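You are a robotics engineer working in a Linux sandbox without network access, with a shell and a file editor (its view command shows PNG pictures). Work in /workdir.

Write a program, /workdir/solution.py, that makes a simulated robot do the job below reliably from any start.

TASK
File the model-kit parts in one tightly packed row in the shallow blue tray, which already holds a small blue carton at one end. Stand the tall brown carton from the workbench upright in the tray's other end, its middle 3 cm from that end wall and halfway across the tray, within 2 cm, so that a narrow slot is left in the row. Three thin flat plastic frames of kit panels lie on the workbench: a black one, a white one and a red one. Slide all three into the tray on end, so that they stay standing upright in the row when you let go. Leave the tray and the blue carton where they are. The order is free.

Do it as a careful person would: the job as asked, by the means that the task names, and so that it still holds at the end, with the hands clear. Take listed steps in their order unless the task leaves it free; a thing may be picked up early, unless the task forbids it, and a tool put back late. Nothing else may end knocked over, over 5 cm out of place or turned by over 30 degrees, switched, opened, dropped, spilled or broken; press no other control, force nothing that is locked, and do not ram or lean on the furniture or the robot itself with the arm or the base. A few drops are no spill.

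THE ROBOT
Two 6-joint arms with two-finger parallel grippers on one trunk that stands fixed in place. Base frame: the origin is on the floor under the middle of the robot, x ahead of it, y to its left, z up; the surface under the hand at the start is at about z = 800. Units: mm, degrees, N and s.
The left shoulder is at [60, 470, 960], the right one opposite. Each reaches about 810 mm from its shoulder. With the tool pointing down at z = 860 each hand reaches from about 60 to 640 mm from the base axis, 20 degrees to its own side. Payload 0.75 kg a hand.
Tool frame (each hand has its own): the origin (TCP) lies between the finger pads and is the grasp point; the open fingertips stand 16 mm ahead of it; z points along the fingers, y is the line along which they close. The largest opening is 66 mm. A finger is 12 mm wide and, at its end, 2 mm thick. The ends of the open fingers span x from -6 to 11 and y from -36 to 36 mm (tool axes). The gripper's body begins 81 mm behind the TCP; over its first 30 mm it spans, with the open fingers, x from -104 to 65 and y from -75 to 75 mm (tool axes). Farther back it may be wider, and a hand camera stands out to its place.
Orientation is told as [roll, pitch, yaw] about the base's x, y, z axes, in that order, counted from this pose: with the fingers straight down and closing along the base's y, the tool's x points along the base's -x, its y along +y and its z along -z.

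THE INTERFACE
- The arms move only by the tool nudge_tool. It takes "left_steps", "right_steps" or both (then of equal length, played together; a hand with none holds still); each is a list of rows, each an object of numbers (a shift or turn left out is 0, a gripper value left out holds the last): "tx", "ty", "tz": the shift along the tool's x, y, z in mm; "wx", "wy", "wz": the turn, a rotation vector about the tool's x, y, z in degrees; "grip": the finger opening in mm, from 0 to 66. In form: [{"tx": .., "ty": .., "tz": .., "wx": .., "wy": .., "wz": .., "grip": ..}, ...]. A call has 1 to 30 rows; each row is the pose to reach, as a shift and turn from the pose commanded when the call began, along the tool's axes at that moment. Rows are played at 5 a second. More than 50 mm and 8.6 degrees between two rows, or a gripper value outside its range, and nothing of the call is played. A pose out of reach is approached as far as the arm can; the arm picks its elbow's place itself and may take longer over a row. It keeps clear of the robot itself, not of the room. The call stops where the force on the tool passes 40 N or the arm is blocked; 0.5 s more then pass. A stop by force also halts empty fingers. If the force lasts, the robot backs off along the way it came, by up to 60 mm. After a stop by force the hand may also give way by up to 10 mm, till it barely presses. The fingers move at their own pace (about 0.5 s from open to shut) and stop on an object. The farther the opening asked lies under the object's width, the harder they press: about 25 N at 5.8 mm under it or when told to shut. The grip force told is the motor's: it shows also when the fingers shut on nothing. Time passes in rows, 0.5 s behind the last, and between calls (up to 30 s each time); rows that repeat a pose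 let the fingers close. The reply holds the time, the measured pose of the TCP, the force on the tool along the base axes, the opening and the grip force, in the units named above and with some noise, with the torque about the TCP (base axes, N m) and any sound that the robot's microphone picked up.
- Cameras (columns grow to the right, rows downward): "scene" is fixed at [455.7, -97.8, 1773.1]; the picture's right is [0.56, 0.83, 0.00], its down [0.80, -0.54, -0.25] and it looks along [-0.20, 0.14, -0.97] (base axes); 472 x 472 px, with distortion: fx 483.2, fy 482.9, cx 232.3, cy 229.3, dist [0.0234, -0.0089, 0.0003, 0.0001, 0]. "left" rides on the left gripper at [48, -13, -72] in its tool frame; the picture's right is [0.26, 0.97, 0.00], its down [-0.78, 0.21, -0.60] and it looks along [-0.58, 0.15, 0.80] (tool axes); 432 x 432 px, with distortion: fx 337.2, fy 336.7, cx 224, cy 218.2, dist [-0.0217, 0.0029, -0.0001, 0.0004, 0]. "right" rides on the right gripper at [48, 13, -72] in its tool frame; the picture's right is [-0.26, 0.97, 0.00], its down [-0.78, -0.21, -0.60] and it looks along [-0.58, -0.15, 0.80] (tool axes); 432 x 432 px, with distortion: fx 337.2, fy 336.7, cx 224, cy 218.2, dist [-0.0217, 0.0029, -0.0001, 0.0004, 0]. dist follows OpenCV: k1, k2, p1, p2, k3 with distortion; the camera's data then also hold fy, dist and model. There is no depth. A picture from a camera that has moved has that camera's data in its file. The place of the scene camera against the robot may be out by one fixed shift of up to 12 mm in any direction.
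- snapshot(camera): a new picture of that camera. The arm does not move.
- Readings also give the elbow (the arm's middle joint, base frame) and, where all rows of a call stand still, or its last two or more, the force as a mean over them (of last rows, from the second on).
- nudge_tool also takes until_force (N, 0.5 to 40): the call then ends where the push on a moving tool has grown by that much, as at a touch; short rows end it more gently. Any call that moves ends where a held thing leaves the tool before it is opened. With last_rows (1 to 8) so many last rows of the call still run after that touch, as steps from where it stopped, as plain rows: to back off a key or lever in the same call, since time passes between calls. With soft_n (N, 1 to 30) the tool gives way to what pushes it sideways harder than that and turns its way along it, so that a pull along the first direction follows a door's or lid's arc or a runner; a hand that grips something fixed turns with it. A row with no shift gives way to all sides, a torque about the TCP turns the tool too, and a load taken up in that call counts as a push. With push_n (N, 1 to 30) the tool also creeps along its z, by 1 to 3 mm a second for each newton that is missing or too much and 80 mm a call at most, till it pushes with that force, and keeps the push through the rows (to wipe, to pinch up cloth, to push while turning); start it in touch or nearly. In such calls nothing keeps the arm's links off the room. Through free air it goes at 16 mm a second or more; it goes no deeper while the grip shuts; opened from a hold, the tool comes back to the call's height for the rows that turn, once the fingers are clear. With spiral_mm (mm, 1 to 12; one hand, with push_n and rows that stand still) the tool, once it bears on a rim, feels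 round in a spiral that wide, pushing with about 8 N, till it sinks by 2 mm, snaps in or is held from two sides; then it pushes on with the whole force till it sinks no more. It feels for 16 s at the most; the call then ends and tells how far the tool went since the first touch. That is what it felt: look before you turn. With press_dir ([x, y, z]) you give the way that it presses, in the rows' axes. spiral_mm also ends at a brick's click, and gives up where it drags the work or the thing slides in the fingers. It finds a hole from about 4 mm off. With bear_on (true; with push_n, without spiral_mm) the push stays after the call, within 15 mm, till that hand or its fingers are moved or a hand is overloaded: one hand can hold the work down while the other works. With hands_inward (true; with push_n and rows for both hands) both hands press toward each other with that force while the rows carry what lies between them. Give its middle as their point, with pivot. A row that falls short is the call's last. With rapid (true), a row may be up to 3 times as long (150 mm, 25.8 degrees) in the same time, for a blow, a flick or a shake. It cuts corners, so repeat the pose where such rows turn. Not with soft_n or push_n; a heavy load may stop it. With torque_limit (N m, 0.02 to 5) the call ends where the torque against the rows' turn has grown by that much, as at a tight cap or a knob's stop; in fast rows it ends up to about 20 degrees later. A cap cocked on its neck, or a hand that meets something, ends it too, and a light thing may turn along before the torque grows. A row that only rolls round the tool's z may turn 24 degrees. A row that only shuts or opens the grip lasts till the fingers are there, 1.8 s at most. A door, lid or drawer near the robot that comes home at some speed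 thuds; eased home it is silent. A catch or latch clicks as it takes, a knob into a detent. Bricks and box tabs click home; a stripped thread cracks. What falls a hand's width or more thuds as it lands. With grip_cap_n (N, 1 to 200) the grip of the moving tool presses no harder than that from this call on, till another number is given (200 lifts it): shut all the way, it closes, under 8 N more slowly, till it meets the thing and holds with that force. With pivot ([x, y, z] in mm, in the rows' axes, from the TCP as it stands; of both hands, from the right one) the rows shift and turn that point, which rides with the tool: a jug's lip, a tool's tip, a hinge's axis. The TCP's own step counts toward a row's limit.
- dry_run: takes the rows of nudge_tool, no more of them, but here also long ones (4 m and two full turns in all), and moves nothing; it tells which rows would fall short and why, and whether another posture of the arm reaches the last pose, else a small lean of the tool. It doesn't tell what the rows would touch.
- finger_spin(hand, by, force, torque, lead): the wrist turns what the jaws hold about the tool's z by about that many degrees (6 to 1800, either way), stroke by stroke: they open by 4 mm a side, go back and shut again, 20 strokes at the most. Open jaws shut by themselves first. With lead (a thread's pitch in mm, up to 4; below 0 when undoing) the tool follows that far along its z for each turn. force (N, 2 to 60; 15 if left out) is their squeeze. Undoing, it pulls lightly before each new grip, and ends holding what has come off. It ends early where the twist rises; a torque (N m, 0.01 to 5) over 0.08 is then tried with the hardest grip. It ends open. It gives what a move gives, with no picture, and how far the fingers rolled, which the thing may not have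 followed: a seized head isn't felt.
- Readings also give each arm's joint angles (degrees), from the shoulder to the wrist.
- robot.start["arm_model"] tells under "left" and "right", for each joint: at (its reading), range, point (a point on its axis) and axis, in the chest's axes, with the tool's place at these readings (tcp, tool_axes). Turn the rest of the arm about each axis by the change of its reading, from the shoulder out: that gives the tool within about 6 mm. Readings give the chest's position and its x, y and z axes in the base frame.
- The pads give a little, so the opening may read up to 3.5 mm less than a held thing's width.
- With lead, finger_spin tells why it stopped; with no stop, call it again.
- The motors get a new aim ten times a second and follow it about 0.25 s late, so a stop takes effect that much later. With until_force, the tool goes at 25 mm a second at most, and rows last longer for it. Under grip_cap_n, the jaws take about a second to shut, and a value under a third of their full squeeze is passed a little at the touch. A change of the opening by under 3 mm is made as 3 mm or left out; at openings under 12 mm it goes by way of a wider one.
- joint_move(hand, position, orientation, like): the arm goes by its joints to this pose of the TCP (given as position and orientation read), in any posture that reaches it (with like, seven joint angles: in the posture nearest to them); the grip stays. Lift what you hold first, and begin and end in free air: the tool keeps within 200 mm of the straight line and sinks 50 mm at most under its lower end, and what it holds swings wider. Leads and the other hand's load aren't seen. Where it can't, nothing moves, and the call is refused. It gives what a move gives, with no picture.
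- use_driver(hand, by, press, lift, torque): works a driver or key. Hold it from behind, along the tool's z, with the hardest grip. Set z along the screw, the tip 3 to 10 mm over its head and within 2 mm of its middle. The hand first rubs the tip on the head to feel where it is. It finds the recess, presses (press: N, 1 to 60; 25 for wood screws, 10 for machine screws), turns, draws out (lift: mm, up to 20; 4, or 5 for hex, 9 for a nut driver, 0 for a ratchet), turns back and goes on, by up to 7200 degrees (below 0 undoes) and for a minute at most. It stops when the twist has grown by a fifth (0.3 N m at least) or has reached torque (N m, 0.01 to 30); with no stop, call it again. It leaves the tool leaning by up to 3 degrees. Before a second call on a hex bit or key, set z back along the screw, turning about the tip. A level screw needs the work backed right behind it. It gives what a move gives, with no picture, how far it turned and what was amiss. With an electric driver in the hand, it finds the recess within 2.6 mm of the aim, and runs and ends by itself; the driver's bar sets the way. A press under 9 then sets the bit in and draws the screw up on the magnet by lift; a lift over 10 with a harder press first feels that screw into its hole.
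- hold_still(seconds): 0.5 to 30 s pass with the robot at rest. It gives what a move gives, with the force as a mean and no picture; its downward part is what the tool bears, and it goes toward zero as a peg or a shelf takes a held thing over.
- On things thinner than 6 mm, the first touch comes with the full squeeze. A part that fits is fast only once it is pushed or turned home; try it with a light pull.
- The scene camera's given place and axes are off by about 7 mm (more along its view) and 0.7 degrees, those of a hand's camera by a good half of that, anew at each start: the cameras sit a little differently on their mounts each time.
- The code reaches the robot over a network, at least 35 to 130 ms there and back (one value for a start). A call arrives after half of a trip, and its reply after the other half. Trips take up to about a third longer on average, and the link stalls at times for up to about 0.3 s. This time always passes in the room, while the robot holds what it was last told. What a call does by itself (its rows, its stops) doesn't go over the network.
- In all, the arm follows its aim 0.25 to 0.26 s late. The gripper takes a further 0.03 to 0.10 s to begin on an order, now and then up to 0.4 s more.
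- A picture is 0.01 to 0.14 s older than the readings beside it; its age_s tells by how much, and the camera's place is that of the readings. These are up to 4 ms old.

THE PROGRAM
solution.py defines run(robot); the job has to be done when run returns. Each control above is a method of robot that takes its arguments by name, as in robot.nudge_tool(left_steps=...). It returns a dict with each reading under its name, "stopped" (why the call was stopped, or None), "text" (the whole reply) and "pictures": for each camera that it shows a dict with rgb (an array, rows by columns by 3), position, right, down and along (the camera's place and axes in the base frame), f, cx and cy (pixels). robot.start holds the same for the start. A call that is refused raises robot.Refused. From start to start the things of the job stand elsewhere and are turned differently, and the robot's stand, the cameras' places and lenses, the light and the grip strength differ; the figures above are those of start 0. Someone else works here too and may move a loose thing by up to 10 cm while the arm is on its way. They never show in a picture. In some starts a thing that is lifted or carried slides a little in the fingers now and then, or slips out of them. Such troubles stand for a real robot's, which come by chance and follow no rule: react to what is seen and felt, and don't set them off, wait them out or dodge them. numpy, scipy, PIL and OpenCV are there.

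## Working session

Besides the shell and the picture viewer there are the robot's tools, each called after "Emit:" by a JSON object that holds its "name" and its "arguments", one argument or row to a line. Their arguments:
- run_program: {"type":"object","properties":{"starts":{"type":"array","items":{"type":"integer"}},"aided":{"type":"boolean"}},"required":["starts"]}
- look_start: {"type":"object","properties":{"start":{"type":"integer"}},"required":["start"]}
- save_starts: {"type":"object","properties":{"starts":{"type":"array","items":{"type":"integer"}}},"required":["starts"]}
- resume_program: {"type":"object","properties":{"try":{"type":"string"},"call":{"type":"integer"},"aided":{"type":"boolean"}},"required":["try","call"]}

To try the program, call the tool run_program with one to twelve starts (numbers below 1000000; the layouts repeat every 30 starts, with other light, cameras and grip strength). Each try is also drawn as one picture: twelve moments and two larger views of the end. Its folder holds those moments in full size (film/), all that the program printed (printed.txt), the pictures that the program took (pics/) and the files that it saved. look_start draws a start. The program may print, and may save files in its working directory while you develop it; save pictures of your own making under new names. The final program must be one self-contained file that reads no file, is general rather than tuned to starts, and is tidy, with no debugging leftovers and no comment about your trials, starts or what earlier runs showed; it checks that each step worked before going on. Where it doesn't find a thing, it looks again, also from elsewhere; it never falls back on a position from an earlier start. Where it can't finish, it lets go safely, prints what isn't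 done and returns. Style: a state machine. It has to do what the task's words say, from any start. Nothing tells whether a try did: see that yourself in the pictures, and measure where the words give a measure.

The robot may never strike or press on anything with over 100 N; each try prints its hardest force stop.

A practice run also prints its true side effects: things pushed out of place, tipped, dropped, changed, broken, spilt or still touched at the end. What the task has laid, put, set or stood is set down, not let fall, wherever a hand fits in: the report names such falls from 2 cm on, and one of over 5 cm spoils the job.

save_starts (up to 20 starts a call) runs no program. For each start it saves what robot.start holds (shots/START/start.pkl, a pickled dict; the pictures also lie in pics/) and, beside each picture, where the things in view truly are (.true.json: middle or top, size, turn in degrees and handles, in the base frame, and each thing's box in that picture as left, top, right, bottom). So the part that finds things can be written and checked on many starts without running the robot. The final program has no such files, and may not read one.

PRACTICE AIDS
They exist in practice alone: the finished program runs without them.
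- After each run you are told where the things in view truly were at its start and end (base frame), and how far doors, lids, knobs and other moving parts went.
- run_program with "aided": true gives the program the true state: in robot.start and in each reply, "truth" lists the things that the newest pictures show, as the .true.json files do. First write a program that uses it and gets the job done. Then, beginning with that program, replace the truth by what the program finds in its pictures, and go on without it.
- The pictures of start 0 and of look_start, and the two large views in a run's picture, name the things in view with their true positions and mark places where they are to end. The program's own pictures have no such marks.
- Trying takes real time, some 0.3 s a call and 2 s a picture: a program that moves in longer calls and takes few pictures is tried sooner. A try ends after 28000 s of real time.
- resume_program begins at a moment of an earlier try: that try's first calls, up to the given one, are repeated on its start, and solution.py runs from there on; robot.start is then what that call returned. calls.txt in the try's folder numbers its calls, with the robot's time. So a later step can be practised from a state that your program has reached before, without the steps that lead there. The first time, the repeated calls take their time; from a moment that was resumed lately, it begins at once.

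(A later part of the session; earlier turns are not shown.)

Emit:
{"name": "run_program", "arguments": {
  "starts": [17,18,19,20,21,22,23,24,25],
  "aided": true
}}

```text
start 17: the program ran to its end; ended at 570 s after 420 calls; force stops 0; side effects: none; picture: runs/017_start17/film.png
truly, at the start (base frame, mm): box of model ballast middle [448.0, 97.0, 845.0], turned 0.0 degrees; parts tray top [400.0, -100.0, 804.0], turned -90.0 degrees; sprue of kit panels middle [403.0, -258.0, 801.0], turned -149.0 degrees; helping-hands stand middle [650.0, -14.0, 851.0], turned -92.0 degrees; sprue of kit panels middle [311.0, 31.0, 801.0], turned 18.0 degrees; sprue of kit panels middle [335.0, 286.0, 801.0], turned 44.0 degrees; box of model diodes middle [400.0, -130.0, 839.0], turned -90.0 degrees; parts tray middle [400.0, -100.0, 812.0], turned -90.0 degrees; small craft mat middle [554.0, -172.0, 803.0], turned -90.0 degrees; magnifier middle [569.0, -16.0, 856.0], turned to -0.2 degrees (shut -5.0, open 95.0); notched model roof middle [570.0, 250.0, 810.0], turned -84.0 degrees; spare clamp pin middle [629.0, 69.0, 851.0], turned to -0.0 degrees (shut -50.0, open 50.0); spare-clamp wing nut middle [639.0, 69.0, 863.0], turned to -0.0 degrees (shut -180.0, open 90.0); magnifier wing nut middle [625.0, -20.0, 886.0], turned to 0.0 degrees (shut -180.0, open 90.0); clip wing nut middle [647.0, -63.0, 895.0], turned to 0.0 degrees (shut -180.0, open 90.0); clip arm middle [664.0, -74.0, 921.0], turned to -0.0 degrees (shut -60.0, open 60.0)
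truly, at the end (base frame, mm): box of model ballast middle [401.0, -62.0, 849.0], turned -1.0 degrees; sprue of kit panels middle [401.0, -88.0, 849.0], turned 0.0 degrees; helping-hands stand middle [650.0, -14.0, 851.0], turned -92.0 degrees; sprue of kit panels middle [397.0, -92.0, 849.0], turned 0.0 degrees; sprue of kit panels middle [400.0, -96.0, 849.0], turned -1.0 degrees; model wall panel middle [410.0, -800.0, 801.0], turned -90.0 degrees; model entrance steps middle [530.0, 410.0, 806.0], turned -86.0 degrees; sponge middle [290.0, -880.0, 816.0]; soldering iron cord middle [651.0, 630.0, 805.0]
truly, parts that move: magnifier turns from -5 (shut) to 95 (open) degrees: -0.2 at the start, -0.2 to -0.2 on the way, -0.2 at the end; spare clamp pin turns from -50 (shut) to 50 (open) degrees: -0 at the start, -0 to -0 on the way, -0 at the end; spare-clamp wing nut turns from -180 (shut) to 90 (open) degrees: -0 at the start, -0 to -0 on the way, -0 at the end; magnifier wing nut turns from -180 (shut) to 90 (open) degrees: 0 at the start, 0 to 0 on the way, 0 at the end; clip wing nut turns from -180 (shut) to 90 (open) degrees: 0 at the start, 0 to 0 on the way, 0 at the end; clip arm turns from -60 (shut) to 60 (open) degrees: -0 at the start, -0 to -0 on the way, -0 at the end; crocodile clip turns from 0 (shut) to 26 (open) degrees: -0.1 at the start, -0.1 to -0.1 on the way, -0.1 at the end; stand cross bar turns from -60 (shut) to 60 (open) degrees: -0 at the start, -0 to -0 on the way, -0 at the end
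OFFER_FRAME: stopped in row 16 (right hand): the held thing left the tool
OFFER_FRAME: stopped in row 6 (right hand): the held thing left the tool
The row is complete.

start 18: the program ran to its end; ended at 493 s after 362 calls; force stops 0; side effects: none; picture: runs/017_start18/film.png
truly, at the start (base frame, mm): box of model ballast middle [479.0, 75.0, 845.0], turned 0.0 degrees; parts tray top [450.0, -100.0, 804.0], turned -90.0 degrees; sprue of kit panels middle [298.0, -358.0, 801.0], turned 174.0 degrees; helping-hands stand middle [700.0, -14.0, 851.0], turned -91.0 degrees; sprue of kit panels middle [309.0, -23.0, 801.0], turned 57.0 degrees; sprue of kit panels middle [356.0, 123.0, 801.0], turned 63.0 degrees; cotton rag middle [403.0, 778.0, 801.0], its own corners [[296.0, 875.0, 801.0], [304.0, 677.0, 801.0], [503.0, 685.0, 801.0], [495.0, 882.0, 801.0]], 100% lying open; wire spool middle [580.0, 667.0, 815.0], turned 10.0 degrees; wire spool middle [592.0, 730.0, 815.0], turned -90.0 degrees; box of model diodes middle [450.0, -130.0, 839.0], turned -90.0 degrees; wire spool middle [621.0, 801.0, 815.0], turned -40.0 degrees; parts tray middle [450.0, -100.0, 812.0], turned -90.0 degrees; small craft mat middle [604.0, -172.0, 803.0], turned -90.0 degrees; soldering iron cord middle [701.0, 631.0, 805.0]; yellow strip lead middle [715.0, -201.0, 881.0]; pliers handle middle [694.0, -264.0, 828.0], turned to 34.0 degrees (shut 0.0, open 50.0)
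truly, at the end (base frame, mm): box of model ballast middle [451.0, -63.0, 849.0], turned -1.0 degrees; sprue of kit panels middle [445.0, -93.0, 849.0], turned 180.0 degrees; helping-hands stand middle [700.0, -14.0, 851.0], turned -91.0 degrees; sprue of kit panels middle [444.0, -90.0, 849.0], turned 0.0 degrees; sprue of kit panels middle [450.0, -97.0, 849.0], turned -2.0 degrees; model wall panel middle [460.0, -800.0, 801.0], turned -90.0 degrees; sponge middle [340.0, -880.0, 816.0]
truly, parts that move: pliers handle turns from 0 (shut) to 50 (open) degrees: 34 at the start, 34 to 34 on the way, 34 at the end; magnifier turns from -5 (shut) to 95 (open) degrees: -0.2 at the start, -0.2 to -0.2 on the way, -0.2 at the end; spare-clamp wing nut turns from -180 (shut) to 90 (open) degrees: -0 at the start, -0 to -0 on the way, -0 at the end; magnifier wing nut turns from -180 (shut) to 90 (open) degrees: 0 at the start, 0 to 0 on the way, 0 at the end; stand cross bar turns from -60 (shut) to 60 (open) degrees: -0 at the start, -0 to -0 on the way, -0 at the end; bar wing nut turns from -180 (shut) to 90 (open) degrees: -0 at the start, -0 to -0 on the way, -0 at the end; clip wing nut turns from -180 (shut) to 90 (open) degrees: 0 at the start, 0 to 0 on the way, 0 at the end; clip arm turns from -60 (shut) to 60 (open) degrees: -0 at the start, -0 to -0 on the way, -0 at the end
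GRASP: stopped in row 5 (right hand): the held thing left the tool
AIM_FRAME: stopped in row 2 (right hand): the held thing left the tool
APPROACH: the left camera does not show the red one where it was
GRASP: stopped in row 5 (left hand): the held thing left the tool
The row is complete.

start 19: the program ran to its end; ended at 711 s after 522 calls; force stops 0; side effects: none; picture: runs/017_start19/film.png
truly, at the start (base frame, mm): box of model ballast middle [523.0, 198.0, 845.0], turned 0.0 degrees; parts tray top [450.0, 0.0, 804.0], turned -90.0 degrees; sprue of kit panels middle [353.0, -157.0, 801.0], turned -13.0 degrees; helping-hands stand middle [700.0, 86.0, 851.0], turned -91.0 degrees; sprue of kit panels middle [303.0, 157.0, 801.0], turned -71.0 degrees; sprue of kit panels middle [403.0, 355.0, 801.0], turned -110.0 degrees; box of model diodes middle [450.0, -30.0, 839.0], turned -90.0 degrees; parts tray middle [450.0, 0.0, 812.0], turned -90.0 degrees; magnifier middle [619.0, 85.0, 856.0], turned to -0.2 degrees (shut -5.0, open 95.0); small craft mat middle [604.0, -72.0, 803.0], turned -90.0 degrees; notched model roof middle [620.0, 350.0, 810.0], turned -84.0 degrees; magnifier wing nut middle [675.0, 81.0, 886.0], turned to 0.0 degrees (shut -180.0, open 90.0); clip wing nut middle [697.0, 37.0, 895.0], turned to 0.0 degrees (shut -180.0, open 90.0)
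truly, at the end (base frame, mm): box of model ballast middle [453.0, 36.0, 849.0], turned -1.0 degrees; sprue of kit panels middle [453.0, 10.0, 849.0], turned 179.0 degrees; helping-hands stand middle [700.0, 86.0, 851.0], turned -91.0 degrees; sprue of kit panels middle [453.0, 6.0, 849.0], turned 179.0 degrees; sprue of kit panels middle [453.0, 2.0, 849.0], turned 179.0 degrees; model wall panel middle [460.0, -700.0, 801.0], turned -90.0 degrees; sponge middle [340.0, -780.0, 816.0]; model entrance steps middle [580.0, 510.0, 806.0], turned -86.0 degrees; model platform panel middle [460.0, -860.0, 801.0], turned -90.0 degrees
truly, parts that move: magnifier turns from -5 (shut) to 95 (open) degrees: -0.2 at the start, -0.2 to -0.2 on the way, -0.2 at the end; magnifier wing nut turns from -180 (shut) to 90 (open) degrees: 0 at the start, 0 to 0 on the way, 0 at the end; clip wing nut turns from -180 (shut) to 90 (open) degrees: 0 at the start, 0 to 0 on the way, 0 at the end; spare clamp pin turns from -50 (shut) to 50 (open) degrees: -0 at the start, -0 to -0 on the way, -0 at the end; spare-clamp wing nut turns from -180 (shut) to 90 (open) degrees: -0 at the start, -0 to -0 on the way, -0 at the end; stand cross bar turns from -60 (shut) to 60 (open) degrees: -0 at the start, -0 to -0 on the way, -0 at the end; bar wing nut turns from -180 (shut) to 90 (open) degrees: -0 at the start, -0 to -0 on the way, -0 at the end; clip arm turns from -60 (shut) to 60 (open) degrees: -0 at the start, -0 to -0 on the way, -0 at the end
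APPROACH: the left camera does not show the brown one where it was
AIM_FRAME: the white frame does not come to rest over the slot
The row is complete.

start 20: the program ran to its end; ended at 549 s after 405 calls; force stops 0; side effects: none; picture: runs/017_start20/film.png
truly, at the start (base frame, mm): box of model ballast middle [415.0, 83.0, 845.0], turned 0.0 degrees; sprue of kit panels middle [414.0, -204.0, 801.0], turned 64.0 degrees; helping-hands stand middle [650.0, 36.0, 851.0], turned -92.0 degrees; sprue of kit panels middle [285.0, 94.0, 801.0], turned 147.0 degrees; sprue of kit panels middle [348.0, 261.0, 801.0], turned 170.0 degrees; box of model diodes middle [400.0, -80.0, 839.0], turned -90.0 degrees; parts tray middle [400.0, -50.0, 812.0], turned -90.0 degrees; magnifier middle [569.0, 34.0, 856.0], turned to -0.2 degrees (shut -5.0, open 95.0); spare clamp pin middle [629.0, 119.0, 851.0], turned to -0.0 degrees (shut -50.0, open 50.0); spare-clamp wing nut middle [639.0, 119.0, 863.0], turned to -0.0 degrees (shut -180.0, open 90.0); notched model roof middle [570.0, 300.0, 810.0], turned -84.0 degrees; magnifier wing nut middle [625.0, 30.0, 886.0], turned to 0.0 degrees (shut -180.0, open 90.0); small craft mat middle [554.0, -122.0, 803.0], turned -90.0 degrees; stand cross bar middle [650.0, 47.0, 876.0], turned to -0.0 degrees (shut -60.0, open 60.0); bar wing nut middle [663.0, 54.0, 879.0], turned to -0.0 degrees (shut -180.0, open 90.0); clip wing nut middle [647.0, -13.0, 895.0], turned to 0.0 degrees (shut -180.0, open 90.0)
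truly, at the end (base frame, mm): box of model ballast middle [402.0, -13.0, 849.0], turned 0.0 degrees; sprue of kit panels middle [400.0, -40.0, 849.0], turned 180.0 degrees; helping-hands stand middle [650.0, 36.0, 851.0], turned -92.0 degrees; sprue of kit panels middle [400.0, -44.0, 849.0], turned 0.0 degrees; sprue of kit panels middle [402.0, -49.0, 849.0], turned 0.0 degrees; model wall panel middle [410.0, -750.0, 801.0], turned -90.0 degrees; model entrance steps middle [530.0, 460.0, 806.0], turned -86.0 degrees; sponge middle [290.0, -830.0, 816.0]; wire spool middle [608.0, -729.0, 815.0], turned 60.0 degrees
truly, parts that move: magnifier turns from -5 (shut) to 95 (open) degrees: -0.2 at the start, -0.2 to -0.2 on the way, -0.2 at the end; spare clamp pin turns from -50 (shut) to 50 (open) degrees: -0 at the start, -0 to -0 on the way, -0 at the end; spare-clamp wing nut turns from -180 (shut) to 90 (open) degrees: -0 at the start, -0 to -0 on the way, -0 at the end; magnifier wing nut turns from -180 (shut) to 90 (open) degrees: 0 at the start, 0 to 0 on the way, 0 at the end; stand cross bar turns from -60 (shut) to 60 (open) degrees: -0 at the start, -0 to -0 on the way, -0 at the end; bar wing nut turns from -180 (shut) to 90 (open) degrees: -0 at the start, -0 to -0 on the way, -0 at the end; clip wing nut turns from -180 (shut) to 90 (open) degrees: 0 at the start, 0 to 0 on the way, 0 at the end; clip arm turns from -60 (shut) to 60 (open) degrees: -0 at the start, -0 to -0 on the way, -0 at the end
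APPROACH: the left camera does not show the brown one where it was
The row is complete.

start 21: the program ran to its end; ended at 602 s after 433 calls; force stops 0; side effects: none; picture: runs/017_start21/film.png
truly, at the start (base frame, mm): box of model ballast middle [368.0, 122.0, 845.0], turned 0.0 degrees; sprue of kit panels middle [264.0, -284.0, 801.0], turned -28.0 degrees; helping-hands stand middle [650.0, 86.0, 851.0], turned -92.0 degrees; sprue of kit panels middle [259.0, 137.0, 801.0], turned -130.0 degrees; sprue of kit panels middle [394.0, 255.0, 801.0], turned 53.0 degrees; box of model diodes middle [400.0, -30.0, 839.0], turned -90.0 degrees; parts tray middle [400.0, 0.0, 812.0], turned -90.0 degrees; small craft mat middle [554.0, -72.0, 803.0], turned -90.0 degrees; magnifier middle [569.0, 84.0, 856.0], turned to -0.2 degrees (shut -5.0, open 95.0); spare clamp pin middle [629.0, 169.0, 851.0], turned to -0.0 degrees (shut -50.0, open 50.0); spare-clamp wing nut middle [639.0, 169.0, 863.0], turned to -0.0 degrees (shut -180.0, open 90.0); notched model roof middle [570.0, 350.0, 810.0], turned -84.0 degrees; stand cross bar middle [650.0, 97.0, 876.0], turned to -0.0 degrees (shut -60.0, open 60.0); yellow strip lead middle [665.0, -101.0, 881.0]; pliers handle middle [644.0, -164.0, 828.0], turned to 34.0 degrees (shut 0.0, open 50.0); bar wing nut middle [663.0, 104.0, 879.0], turned to -0.0 degrees (shut -180.0, open 90.0)
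truly, at the end (base frame, mm): box of model ballast middle [403.0, 37.0, 849.0], turned 0.0 degrees; sprue of kit panels middle [403.0, 10.0, 849.0], turned 180.0 degrees; helping-hands stand middle [650.0, 86.0, 851.0], turned -92.0 degrees; sprue of kit panels middle [402.0, 7.0, 849.0], turned 179.0 degrees; sprue of kit panels middle [402.0, 3.0, 849.0], turned -1.0 degrees; model wall panel middle [410.0, -700.0, 801.0], turned -90.0 degrees; sponge middle [290.0, -780.0, 816.0]; wire spool middle [609.0, -679.0, 815.0], turned 60.0 degrees; model platform panel middle [410.0, -860.0, 801.0], turned -90.0 degrees; art brush middle [500.0, -820.0, 805.0], turned -92.0 degrees; notched model roof middle [570.0, 350.0, 810.0], turned -84.0 degrees; art brush middle [530.0, -820.0, 805.0], turned -87.0 degrees
truly, parts that move: magnifier turns from -5 (shut) to 95 (open) degrees: -0.2 at the start, -0.2 to -0.2 on the way, -0.2 at the end; spare clamp pin turns from -50 (shut) to 50 (open) degrees: -0 at the start, -0 to -0 on the way, -0 at the end; spare-clamp wing nut turns from -180 (shut) to 90 (open) degrees: -0 at the start, -0 to -0 on the way, -0 at the end; stand cross bar turns from -60 (shut) to 60 (open) degrees: -0 at the start, -0 to -0 on the way, -0 at the end; pliers handle turns from 0 (shut) to 50 (open) degrees: 34 at the start, 34 to 34 on the way, 34 at the end; bar wing nut turns from -180 (shut) to 90 (open) degrees: -0 at the start, -0 to -0 on the way, -0 at the end; clip wing nut turns from -180 (shut) to 90 (open) degrees: 0 at the start, 0 to 0 on the way, 0 at the end; clip arm turns from -60 (shut) to 60 (open) degrees: -0 at the start, -0 to -0 on the way, -0 at the end
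GRASP: the fingers do not get down beside the white frame
The row is complete.

start 22: the program ran to its end; ended at 622 s after 470 calls; force stops 0; side effects: none; picture: runs/017_start22/film.png
truly, at the start (base frame, mm): box of model ballast middle [418.0, 92.0, 845.0], turned 0.0 degrees; sprue of kit panels middle [310.0, -232.0, 801.0], turned 149.0 degrees; helping-hands stand middle [650.0, 36.0, 851.0], turned -92.0 degrees; sprue of kit panels middle [283.0, 22.0, 801.0], turned 28.0 degrees; sprue of kit panels middle [261.0, 197.0, 801.0], turned -37.0 degrees; box of model diodes middle [400.0, -80.0, 839.0], turned -90.0 degrees; parts tray middle [400.0, -50.0, 812.0], turned -90.0 degrees; magnifier middle [569.0, 34.0, 856.0], turned to -0.2 degrees (shut -5.0, open 95.0); small craft mat middle [554.0, -122.0, 803.0], turned -90.0 degrees; magnifier wing nut middle [625.0, 30.0, 886.0], turned to 0.0 degrees (shut -180.0, open 90.0); spare clamp pin middle [629.0, 119.0, 851.0], turned to -0.0 degrees (shut -50.0, open 50.0); spare-clamp wing nut middle [639.0, 119.0, 863.0], turned to -0.0 degrees (shut -180.0, open 90.0); notched model roof middle [570.0, 300.0, 810.0], turned -84.0 degrees; stand cross bar middle [650.0, 47.0, 876.0], turned to -0.0 degrees (shut -60.0, open 60.0); bar wing nut middle [663.0, 54.0, 879.0], turned to -0.0 degrees (shut -180.0, open 90.0); clip wing nut middle [647.0, -13.0, 895.0], turned to 0.0 degrees (shut -180.0, open 90.0)
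truly, at the end (base frame, mm): box of model ballast middle [404.0, -12.0, 849.0], turned 0.0 degrees; parts tray top [401.0, -48.0, 804.0], turned -89.0 degrees; sprue of kit panels middle [404.0, -38.0, 849.0], turned -180.0 degrees; helping-hands stand middle [650.0, 36.0, 851.0], turned -92.0 degrees; sprue of kit panels middle [408.0, -46.0, 849.0], turned 0.0 degrees; sprue of kit panels middle [402.0, -41.0, 849.0], turned -180.0 degrees; model wall panel middle [410.0, -750.0, 801.0], turned -90.0 degrees; model entrance steps middle [530.0, 460.0, 806.0], turned -86.0 degrees; sponge middle [290.0, -830.0, 816.0]; wire spool middle [608.0, -729.0, 815.0], turned 60.0 degrees
truly, parts that move: magnifier turns from -5 (shut) to 95 (open) degrees: -0.2 at the start, -0.2 to -0.2 on the way, -0.2 at the end; magnifier wing nut turns from -180 (shut) to 90 (open) degrees: 0 at the start, 0 to 0 on the way, 0 at the end; spare clamp pin turns from -50 (shut) to 50 (open) degrees: -0 at the start, -0 to -0 on the way, -0 at the end; spare-clamp wing nut turns from -180 (shut) to 90 (open) degrees: -0 at the start, -0 to -0 on the way, -0 at the end; stand cross bar turns from -60 (shut) to 60 (open) degrees: -0 at the start, -0 to -0 on the way, -0 at the end; bar wing nut turns from -180 (shut) to 90 (open) degrees: -0 at the start, -0 to -0 on the way, -0 at the end; clip wing nut turns from -180 (shut) to 90 (open) degrees: 0 at the start, 0 to 0 on the way, 0 at the end; clip arm turns from -60 (shut) to 60 (open) degrees: -0 at the start, -0 to -0 on the way, -0 at the end
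APPROACH: the left camera does not show the white one where it was
The row is complete.

start 23: the program ran to its end; ended at 547 s after 397 calls; force stops 0; side effects: none; picture: runs/017_start23/film.png
truly, at the start (base frame, mm): box of model ballast middle [403.0, 198.0, 845.0], turned 0.0 degrees; parts tray top [400.0, -100.0, 804.0], turned -90.0 degrees; sprue of kit panels middle [376.0, -288.0, 801.0], turned -24.0 degrees; helping-hands stand middle [650.0, -14.0, 851.0], turned -91.0 degrees; sprue of kit panels middle [265.0, 72.0, 801.0], turned 104.0 degrees; sprue of kit panels middle [269.0, 237.0, 801.0], turned 94.0 degrees; box of model diodes middle [400.0, -130.0, 839.0], turned -90.0 degrees; parts tray middle [400.0, -100.0, 812.0], turned -90.0 degrees; small craft mat middle [554.0, -172.0, 803.0], turned -90.0 degrees; magnifier middle [569.0, -15.0, 856.0], turned to -0.2 degrees (shut -5.0, open 95.0); clip wing nut middle [647.0, -63.0, 895.0], turned to 0.0 degrees (shut -180.0, open 90.0); magnifier wing nut middle [625.0, -19.0, 886.0], turned to 0.0 degrees (shut -180.0, open 90.0); clip arm middle [664.0, -74.0, 921.0], turned to -0.0 degrees (shut -60.0, open 60.0); wired light strip middle [676.0, -82.0, 947.0], turned -97.0 degrees; crocodile clip middle [674.0, -76.0, 927.0], turned to -0.1 degrees (shut 0.0, open 26.0); notched model roof middle [570.0, 250.0, 810.0], turned -84.0 degrees
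truly, at the end (base frame, mm): box of model ballast middle [402.0, -61.0, 849.0], turned 0.0 degrees; sprue of kit panels middle [402.0, -87.0, 849.0], turned -180.0 degrees; helping-hands stand middle [650.0, -14.0, 851.0], turned -91.0 degrees; sprue of kit panels middle [403.0, -90.0, 849.0], turned 0.0 degrees; sprue of kit panels middle [404.0, -95.0, 849.0], turned 0.0 degrees; model wall panel middle [410.0, -800.0, 801.0], turned -90.0 degrees; model entrance steps middle [530.0, 410.0, 806.0], turned -86.0 degrees; sponge middle [290.0, -880.0, 816.0]
truly, parts that move: magnifier turns from -5 (shut) to 95 (open) degrees: -0.2 at the start, -0.2 to -0.2 on the way, -0.2 at the end; clip wing nut turns from -180 (shut) to 90 (open) degrees: 0 at the start, 0 to 0 on the way, 0 at the end; magnifier wing nut turns from -180 (shut) to 90 (open) degrees: 0 at the start, 0 to 0 on the way, 0 at the end; clip arm turns from -60 (shut) to 60 (open) degrees: -0 at the start, -0 to -0 on the way, -0 at the end; crocodile clip turns from 0 (shut) to 26 (open) degrees: -0.1 at the start, -0.1 to -0.1 on the way, -0.1 at the end; spare-clamp wing nut turns from -180 (shut) to 90 (open) degrees: -0 at the start, -0 to -0 on the way, -0 at the end; spare clamp pin turns from -50 (shut) to 50 (open) degrees: -0 at the start, -0 to -0 on the way, -0 at the end; stand cross bar turns from -60 (shut) to 60 (open) degrees: -0 at the start, -0 to -0 on the way, -0 at the end
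GRASP: stopped in row 5 (right hand): the held thing left the tool
The row is complete.

start 24: the program ran to its end; ended at 216 s after 133 calls; force stops 0; side effects: none; picture: runs/017_start24/film.png
truly, at the start (base frame, mm): box of model ballast middle [295.0, 248.0, 845.0], turned 0.0 degrees; sprue of kit panels middle [307.0, -164.0, 801.0], turned -80.0 degrees; helping-hands stand middle [650.0, 86.0, 851.0], turned -92.0 degrees; sprue of kit panels middle [380.0, 111.0, 801.0], turned 90.0 degrees; sprue of kit panels middle [385.0, 289.0, 801.0], turned 93.0 degrees; box of model diodes middle [400.0, -30.0, 839.0], turned -90.0 degrees; parts tray middle [400.0, 0.0, 812.0], turned -90.0 degrees; small craft mat middle [554.0, -72.0, 803.0], turned -90.0 degrees; magnifier middle [569.0, 84.0, 856.0], turned to -0.2 degrees (shut -5.0, open 95.0); clip wing nut middle [647.0, 37.0, 895.0], turned to 0.0 degrees (shut -180.0, open 90.0); clip arm middle [664.0, 26.0, 921.0], turned to -0.0 degrees (shut -60.0, open 60.0); wired light strip middle [676.0, 18.0, 947.0], turned -97.0 degrees; crocodile clip middle [674.0, 23.0, 927.0], turned to -0.1 degrees (shut 0.0, open 26.0); blue strip lead middle [654.0, -38.0, 846.0]; yellow strip lead middle [665.0, -101.0, 881.0]; stand cross bar middle [650.0, 97.0, 876.0], turned to -0.0 degrees (shut -60.0, open 60.0)
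truly, at the end (base frame, mm): box of model ballast middle [399.0, 48.0, 849.0], turned 0.0 degrees; sprue of kit panels middle [307.0, -164.0, 801.0], turned -80.0 degrees; helping-hands stand middle [650.0, 86.0, 851.0], turned -92.0 degrees; sprue of kit panels middle [380.0, 111.0, 801.0], turned 90.0 degrees; sprue of kit panels middle [385.0, 289.0, 801.0], turned 93.0 degrees; model wall panel middle [410.0, -700.0, 801.0], turned -90.0 degrees; sponge middle [290.0, -780.0, 816.0]; model entrance steps middle [530.0, 510.0, 806.0], turned -86.0 degrees; wire spool middle [609.0, -679.0, 815.0], turned 60.0 degrees; model platform panel middle [410.0, -860.0, 801.0], turned -90.0 degrees; art brush middle [500.0, -820.0, 805.0], turned -92.0 degrees; green circuit board middle [625.0, 452.0, 801.0], turned -98.0 degrees; notched model roof middle [570.0, 350.0, 810.0], turned -84.0 degrees; art brush middle [530.0, -820.0, 805.0], turned -87.0 degrees
truly, parts that move: magnifier turns from -5 (shut) to 95 (open) degrees: -0.2 at the start, -0.2 to -0.2 on the way, -0.2 at the end; clip wing nut turns from -180 (shut) to 90 (open) degrees: 0 at the start, 0 to 0 on the way, 0 at the end; clip arm turns from -60 (shut) to 60 (open) degrees: -0 at the start, -0 to -0 on the way, -0 at the end; crocodile clip turns from 0 (shut) to 26 (open) degrees: -0.1 at the start, -0.1 to -0.1 on the way, -0.1 at the end; stand cross bar turns from -60 (shut) to 60 (open) degrees: -0 at the start, -0 to -0 on the way, -0 at the end; pliers handle turns from 0 (shut) to 50 (open) degrees: 34 at the start, 34 to 34 on the way, 34 at the end; spare clamp pin turns from -50 (shut) to 50 (open) degrees: -0 at the start, -0 to -0 on the way, -0 at the end; spare-clamp wing nut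 turns from -180 (shut) to 90 (open) degrees: -0 at the start, -0 to -0 on the way, -0 at the end
RELEASE_CARTON: the brown carton does not stand against the tray's end wall
STAND_CARTON: the brown carton is not to be seen over the tray
SEARCH: found nothing more that can be picked up
SEARCH: found nothing more that can be picked up
Not done. Missing from the row: brown, white, red, black

start 25: the program ran to its end; ended at 710 s after 529 calls; force stops 0; side effects: none; picture: runs/017_start25/film.png
truly, at the start (base frame, mm): box of model ballast middle [455.0, 171.0, 845.0], turned 0.0 degrees; parts tray top [400.0, 0.0, 804.0], turned -90.0 degrees; sprue of kit panels middle [309.0, -236.0, 801.0], turned -167.0 degrees; helping-hands stand middle [650.0, 86.0, 851.0], turned -92.0 degrees; sprue of kit panels middle [276.0, 278.0, 801.0], turned 2.0 degrees; sprue of kit panels middle [404.0, 293.0, 801.0], turned -61.0 degrees; box of model diodes middle [400.0, -30.0, 839.0], turned -90.0 degrees; parts tray middle [400.0, 0.0, 812.0], turned -90.0 degrees; small craft mat middle [554.0, -72.0, 803.0], turned -90.0 degrees; magnifier middle [569.0, 84.0, 856.0], turned to -0.2 degrees (shut -5.0, open 95.0); notched model roof middle [570.0, 350.0, 810.0], turned -84.0 degrees; magnifier wing nut middle [626.0, 80.0, 886.0], turned to 0.0 degrees (shut -180.0, open 90.0); clip wing nut middle [647.0, 37.0, 895.0], turned to 0.0 degrees (shut -180.0, open 90.0); clip arm middle [664.0, 26.0, 921.0], turned to -0.0 degrees (shut -60.0, open 60.0); wired light strip middle [676.0, 18.0, 947.0], turned -97.0 degrees; yellow strip lead middle [665.0, -101.0, 881.0]
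truly, at the end (base frame, mm): box of model ballast middle [403.0, 35.0, 849.0], turned 0.0 degrees; sprue of kit panels middle [404.0, 8.0, 849.0], turned 0.0 degrees; helping-hands stand middle [650.0, 86.0, 851.0], turned -92.0 degrees; sprue of kit panels middle [403.0, 5.0, 849.0], turned 180.0 degrees; sprue of kit panels middle [402.0, 0.0, 849.0], turned 179.0 degrees; model wall panel middle [410.0, -700.0, 801.0], turned -90.0 degrees; sponge middle [290.0, -780.0, 816.0]; model entrance steps middle [530.0, 510.0, 806.0], turned -86.0 degrees; wire spool middle [609.0, -679.0, 815.0], turned 60.0 degrees; model platform panel middle [410.0, -860.0, 801.0], turned -90.0 degrees; art brush middle [500.0, -820.0, 805.0], turned -92.0 degrees; soldering iron middle [702.0, 535.0, 842.0], turned -90.0 degrees; green circuit board middle [625.0, 452.0, 801.0], turned -98.0 degrees; notched model roof middle [570.0, 350.0, 810.0], turned -84.0 degrees; art brush middle [530.0, -820.0, 805.0], turned -87.0 degrees
truly, parts that move: magnifier turns from -5 (shut) to 95 (open) degrees: -0.2 at the start, -0.2 to -0.2 on the way, -0.2 at the end; magnifier wing nut turns from -180 (shut) to 90 (open) degrees: 0 at the start, 0 to 0 on the way, 0 at the end; clip wing nut turns from -180 (shut) to 90 (open) degrees: 0 at the start, 0 to 0 on the way, 0 at the end; clip arm turns from -60 (shut) to 60 (open) degrees: -0 at the start, -0 to -0 on the way, -0 at the end; pliers handle turns from 0 (shut) to 50 (open) degrees: 34 at the start, 34 to 34 on the way, 34 at the end; spare-clamp wing nut turns from -180 (shut) to 90 (open) degrees: -0 at the start, -0 to -0 on the way, -0 at the end; stand cross bar turns from -60 (shut) to 60 (open) degrees: -0 at the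 start, -0 to -0 on the way, -0 at the end; bar wing nut turns from -180 (shut) to 90 (open) degrees: -0 at the start, -0 to -0 on the way, -0 at the end
SLIDE_FRAME: the black frame is held up on its way down
The row is complete.
```

```bash
cd /workdir && ls && wc -l src/*.py
```

```text
__pycache__
cl.py
dev.py
ed.py
fitfinger.py
keep
m1.png
m2.png
mk.sh
mont.py
o1.txt
o2.txt
pics
res.py
runs
shots
show.py
solution.py
src
start0
summ.py
t0.py
t1.py
t2.py
t3.py
t4.py
t5.py
t6.py
t7.py
t_a.py
t_cal.py
t_cand.py
t_find.py
t_fr.py
t_j2.py
t_joint.py
t_plan.py
t_tilt.py
t_wob.py
tr.py
   78 src/a_geom.py
  392 src/b_vision.py
   34 src/base0.py
  249 src/c_arm.py
  163 src/d_plan.py
  488 src/e_job.py
   28 src/exp1.py
   26 src/exp2.py
   87 src/exp3.py
   14 src/exp4.py
   11 src/exp5.py
   18 src/exp6.py
   60 src/x_log.py
 1648 total
```

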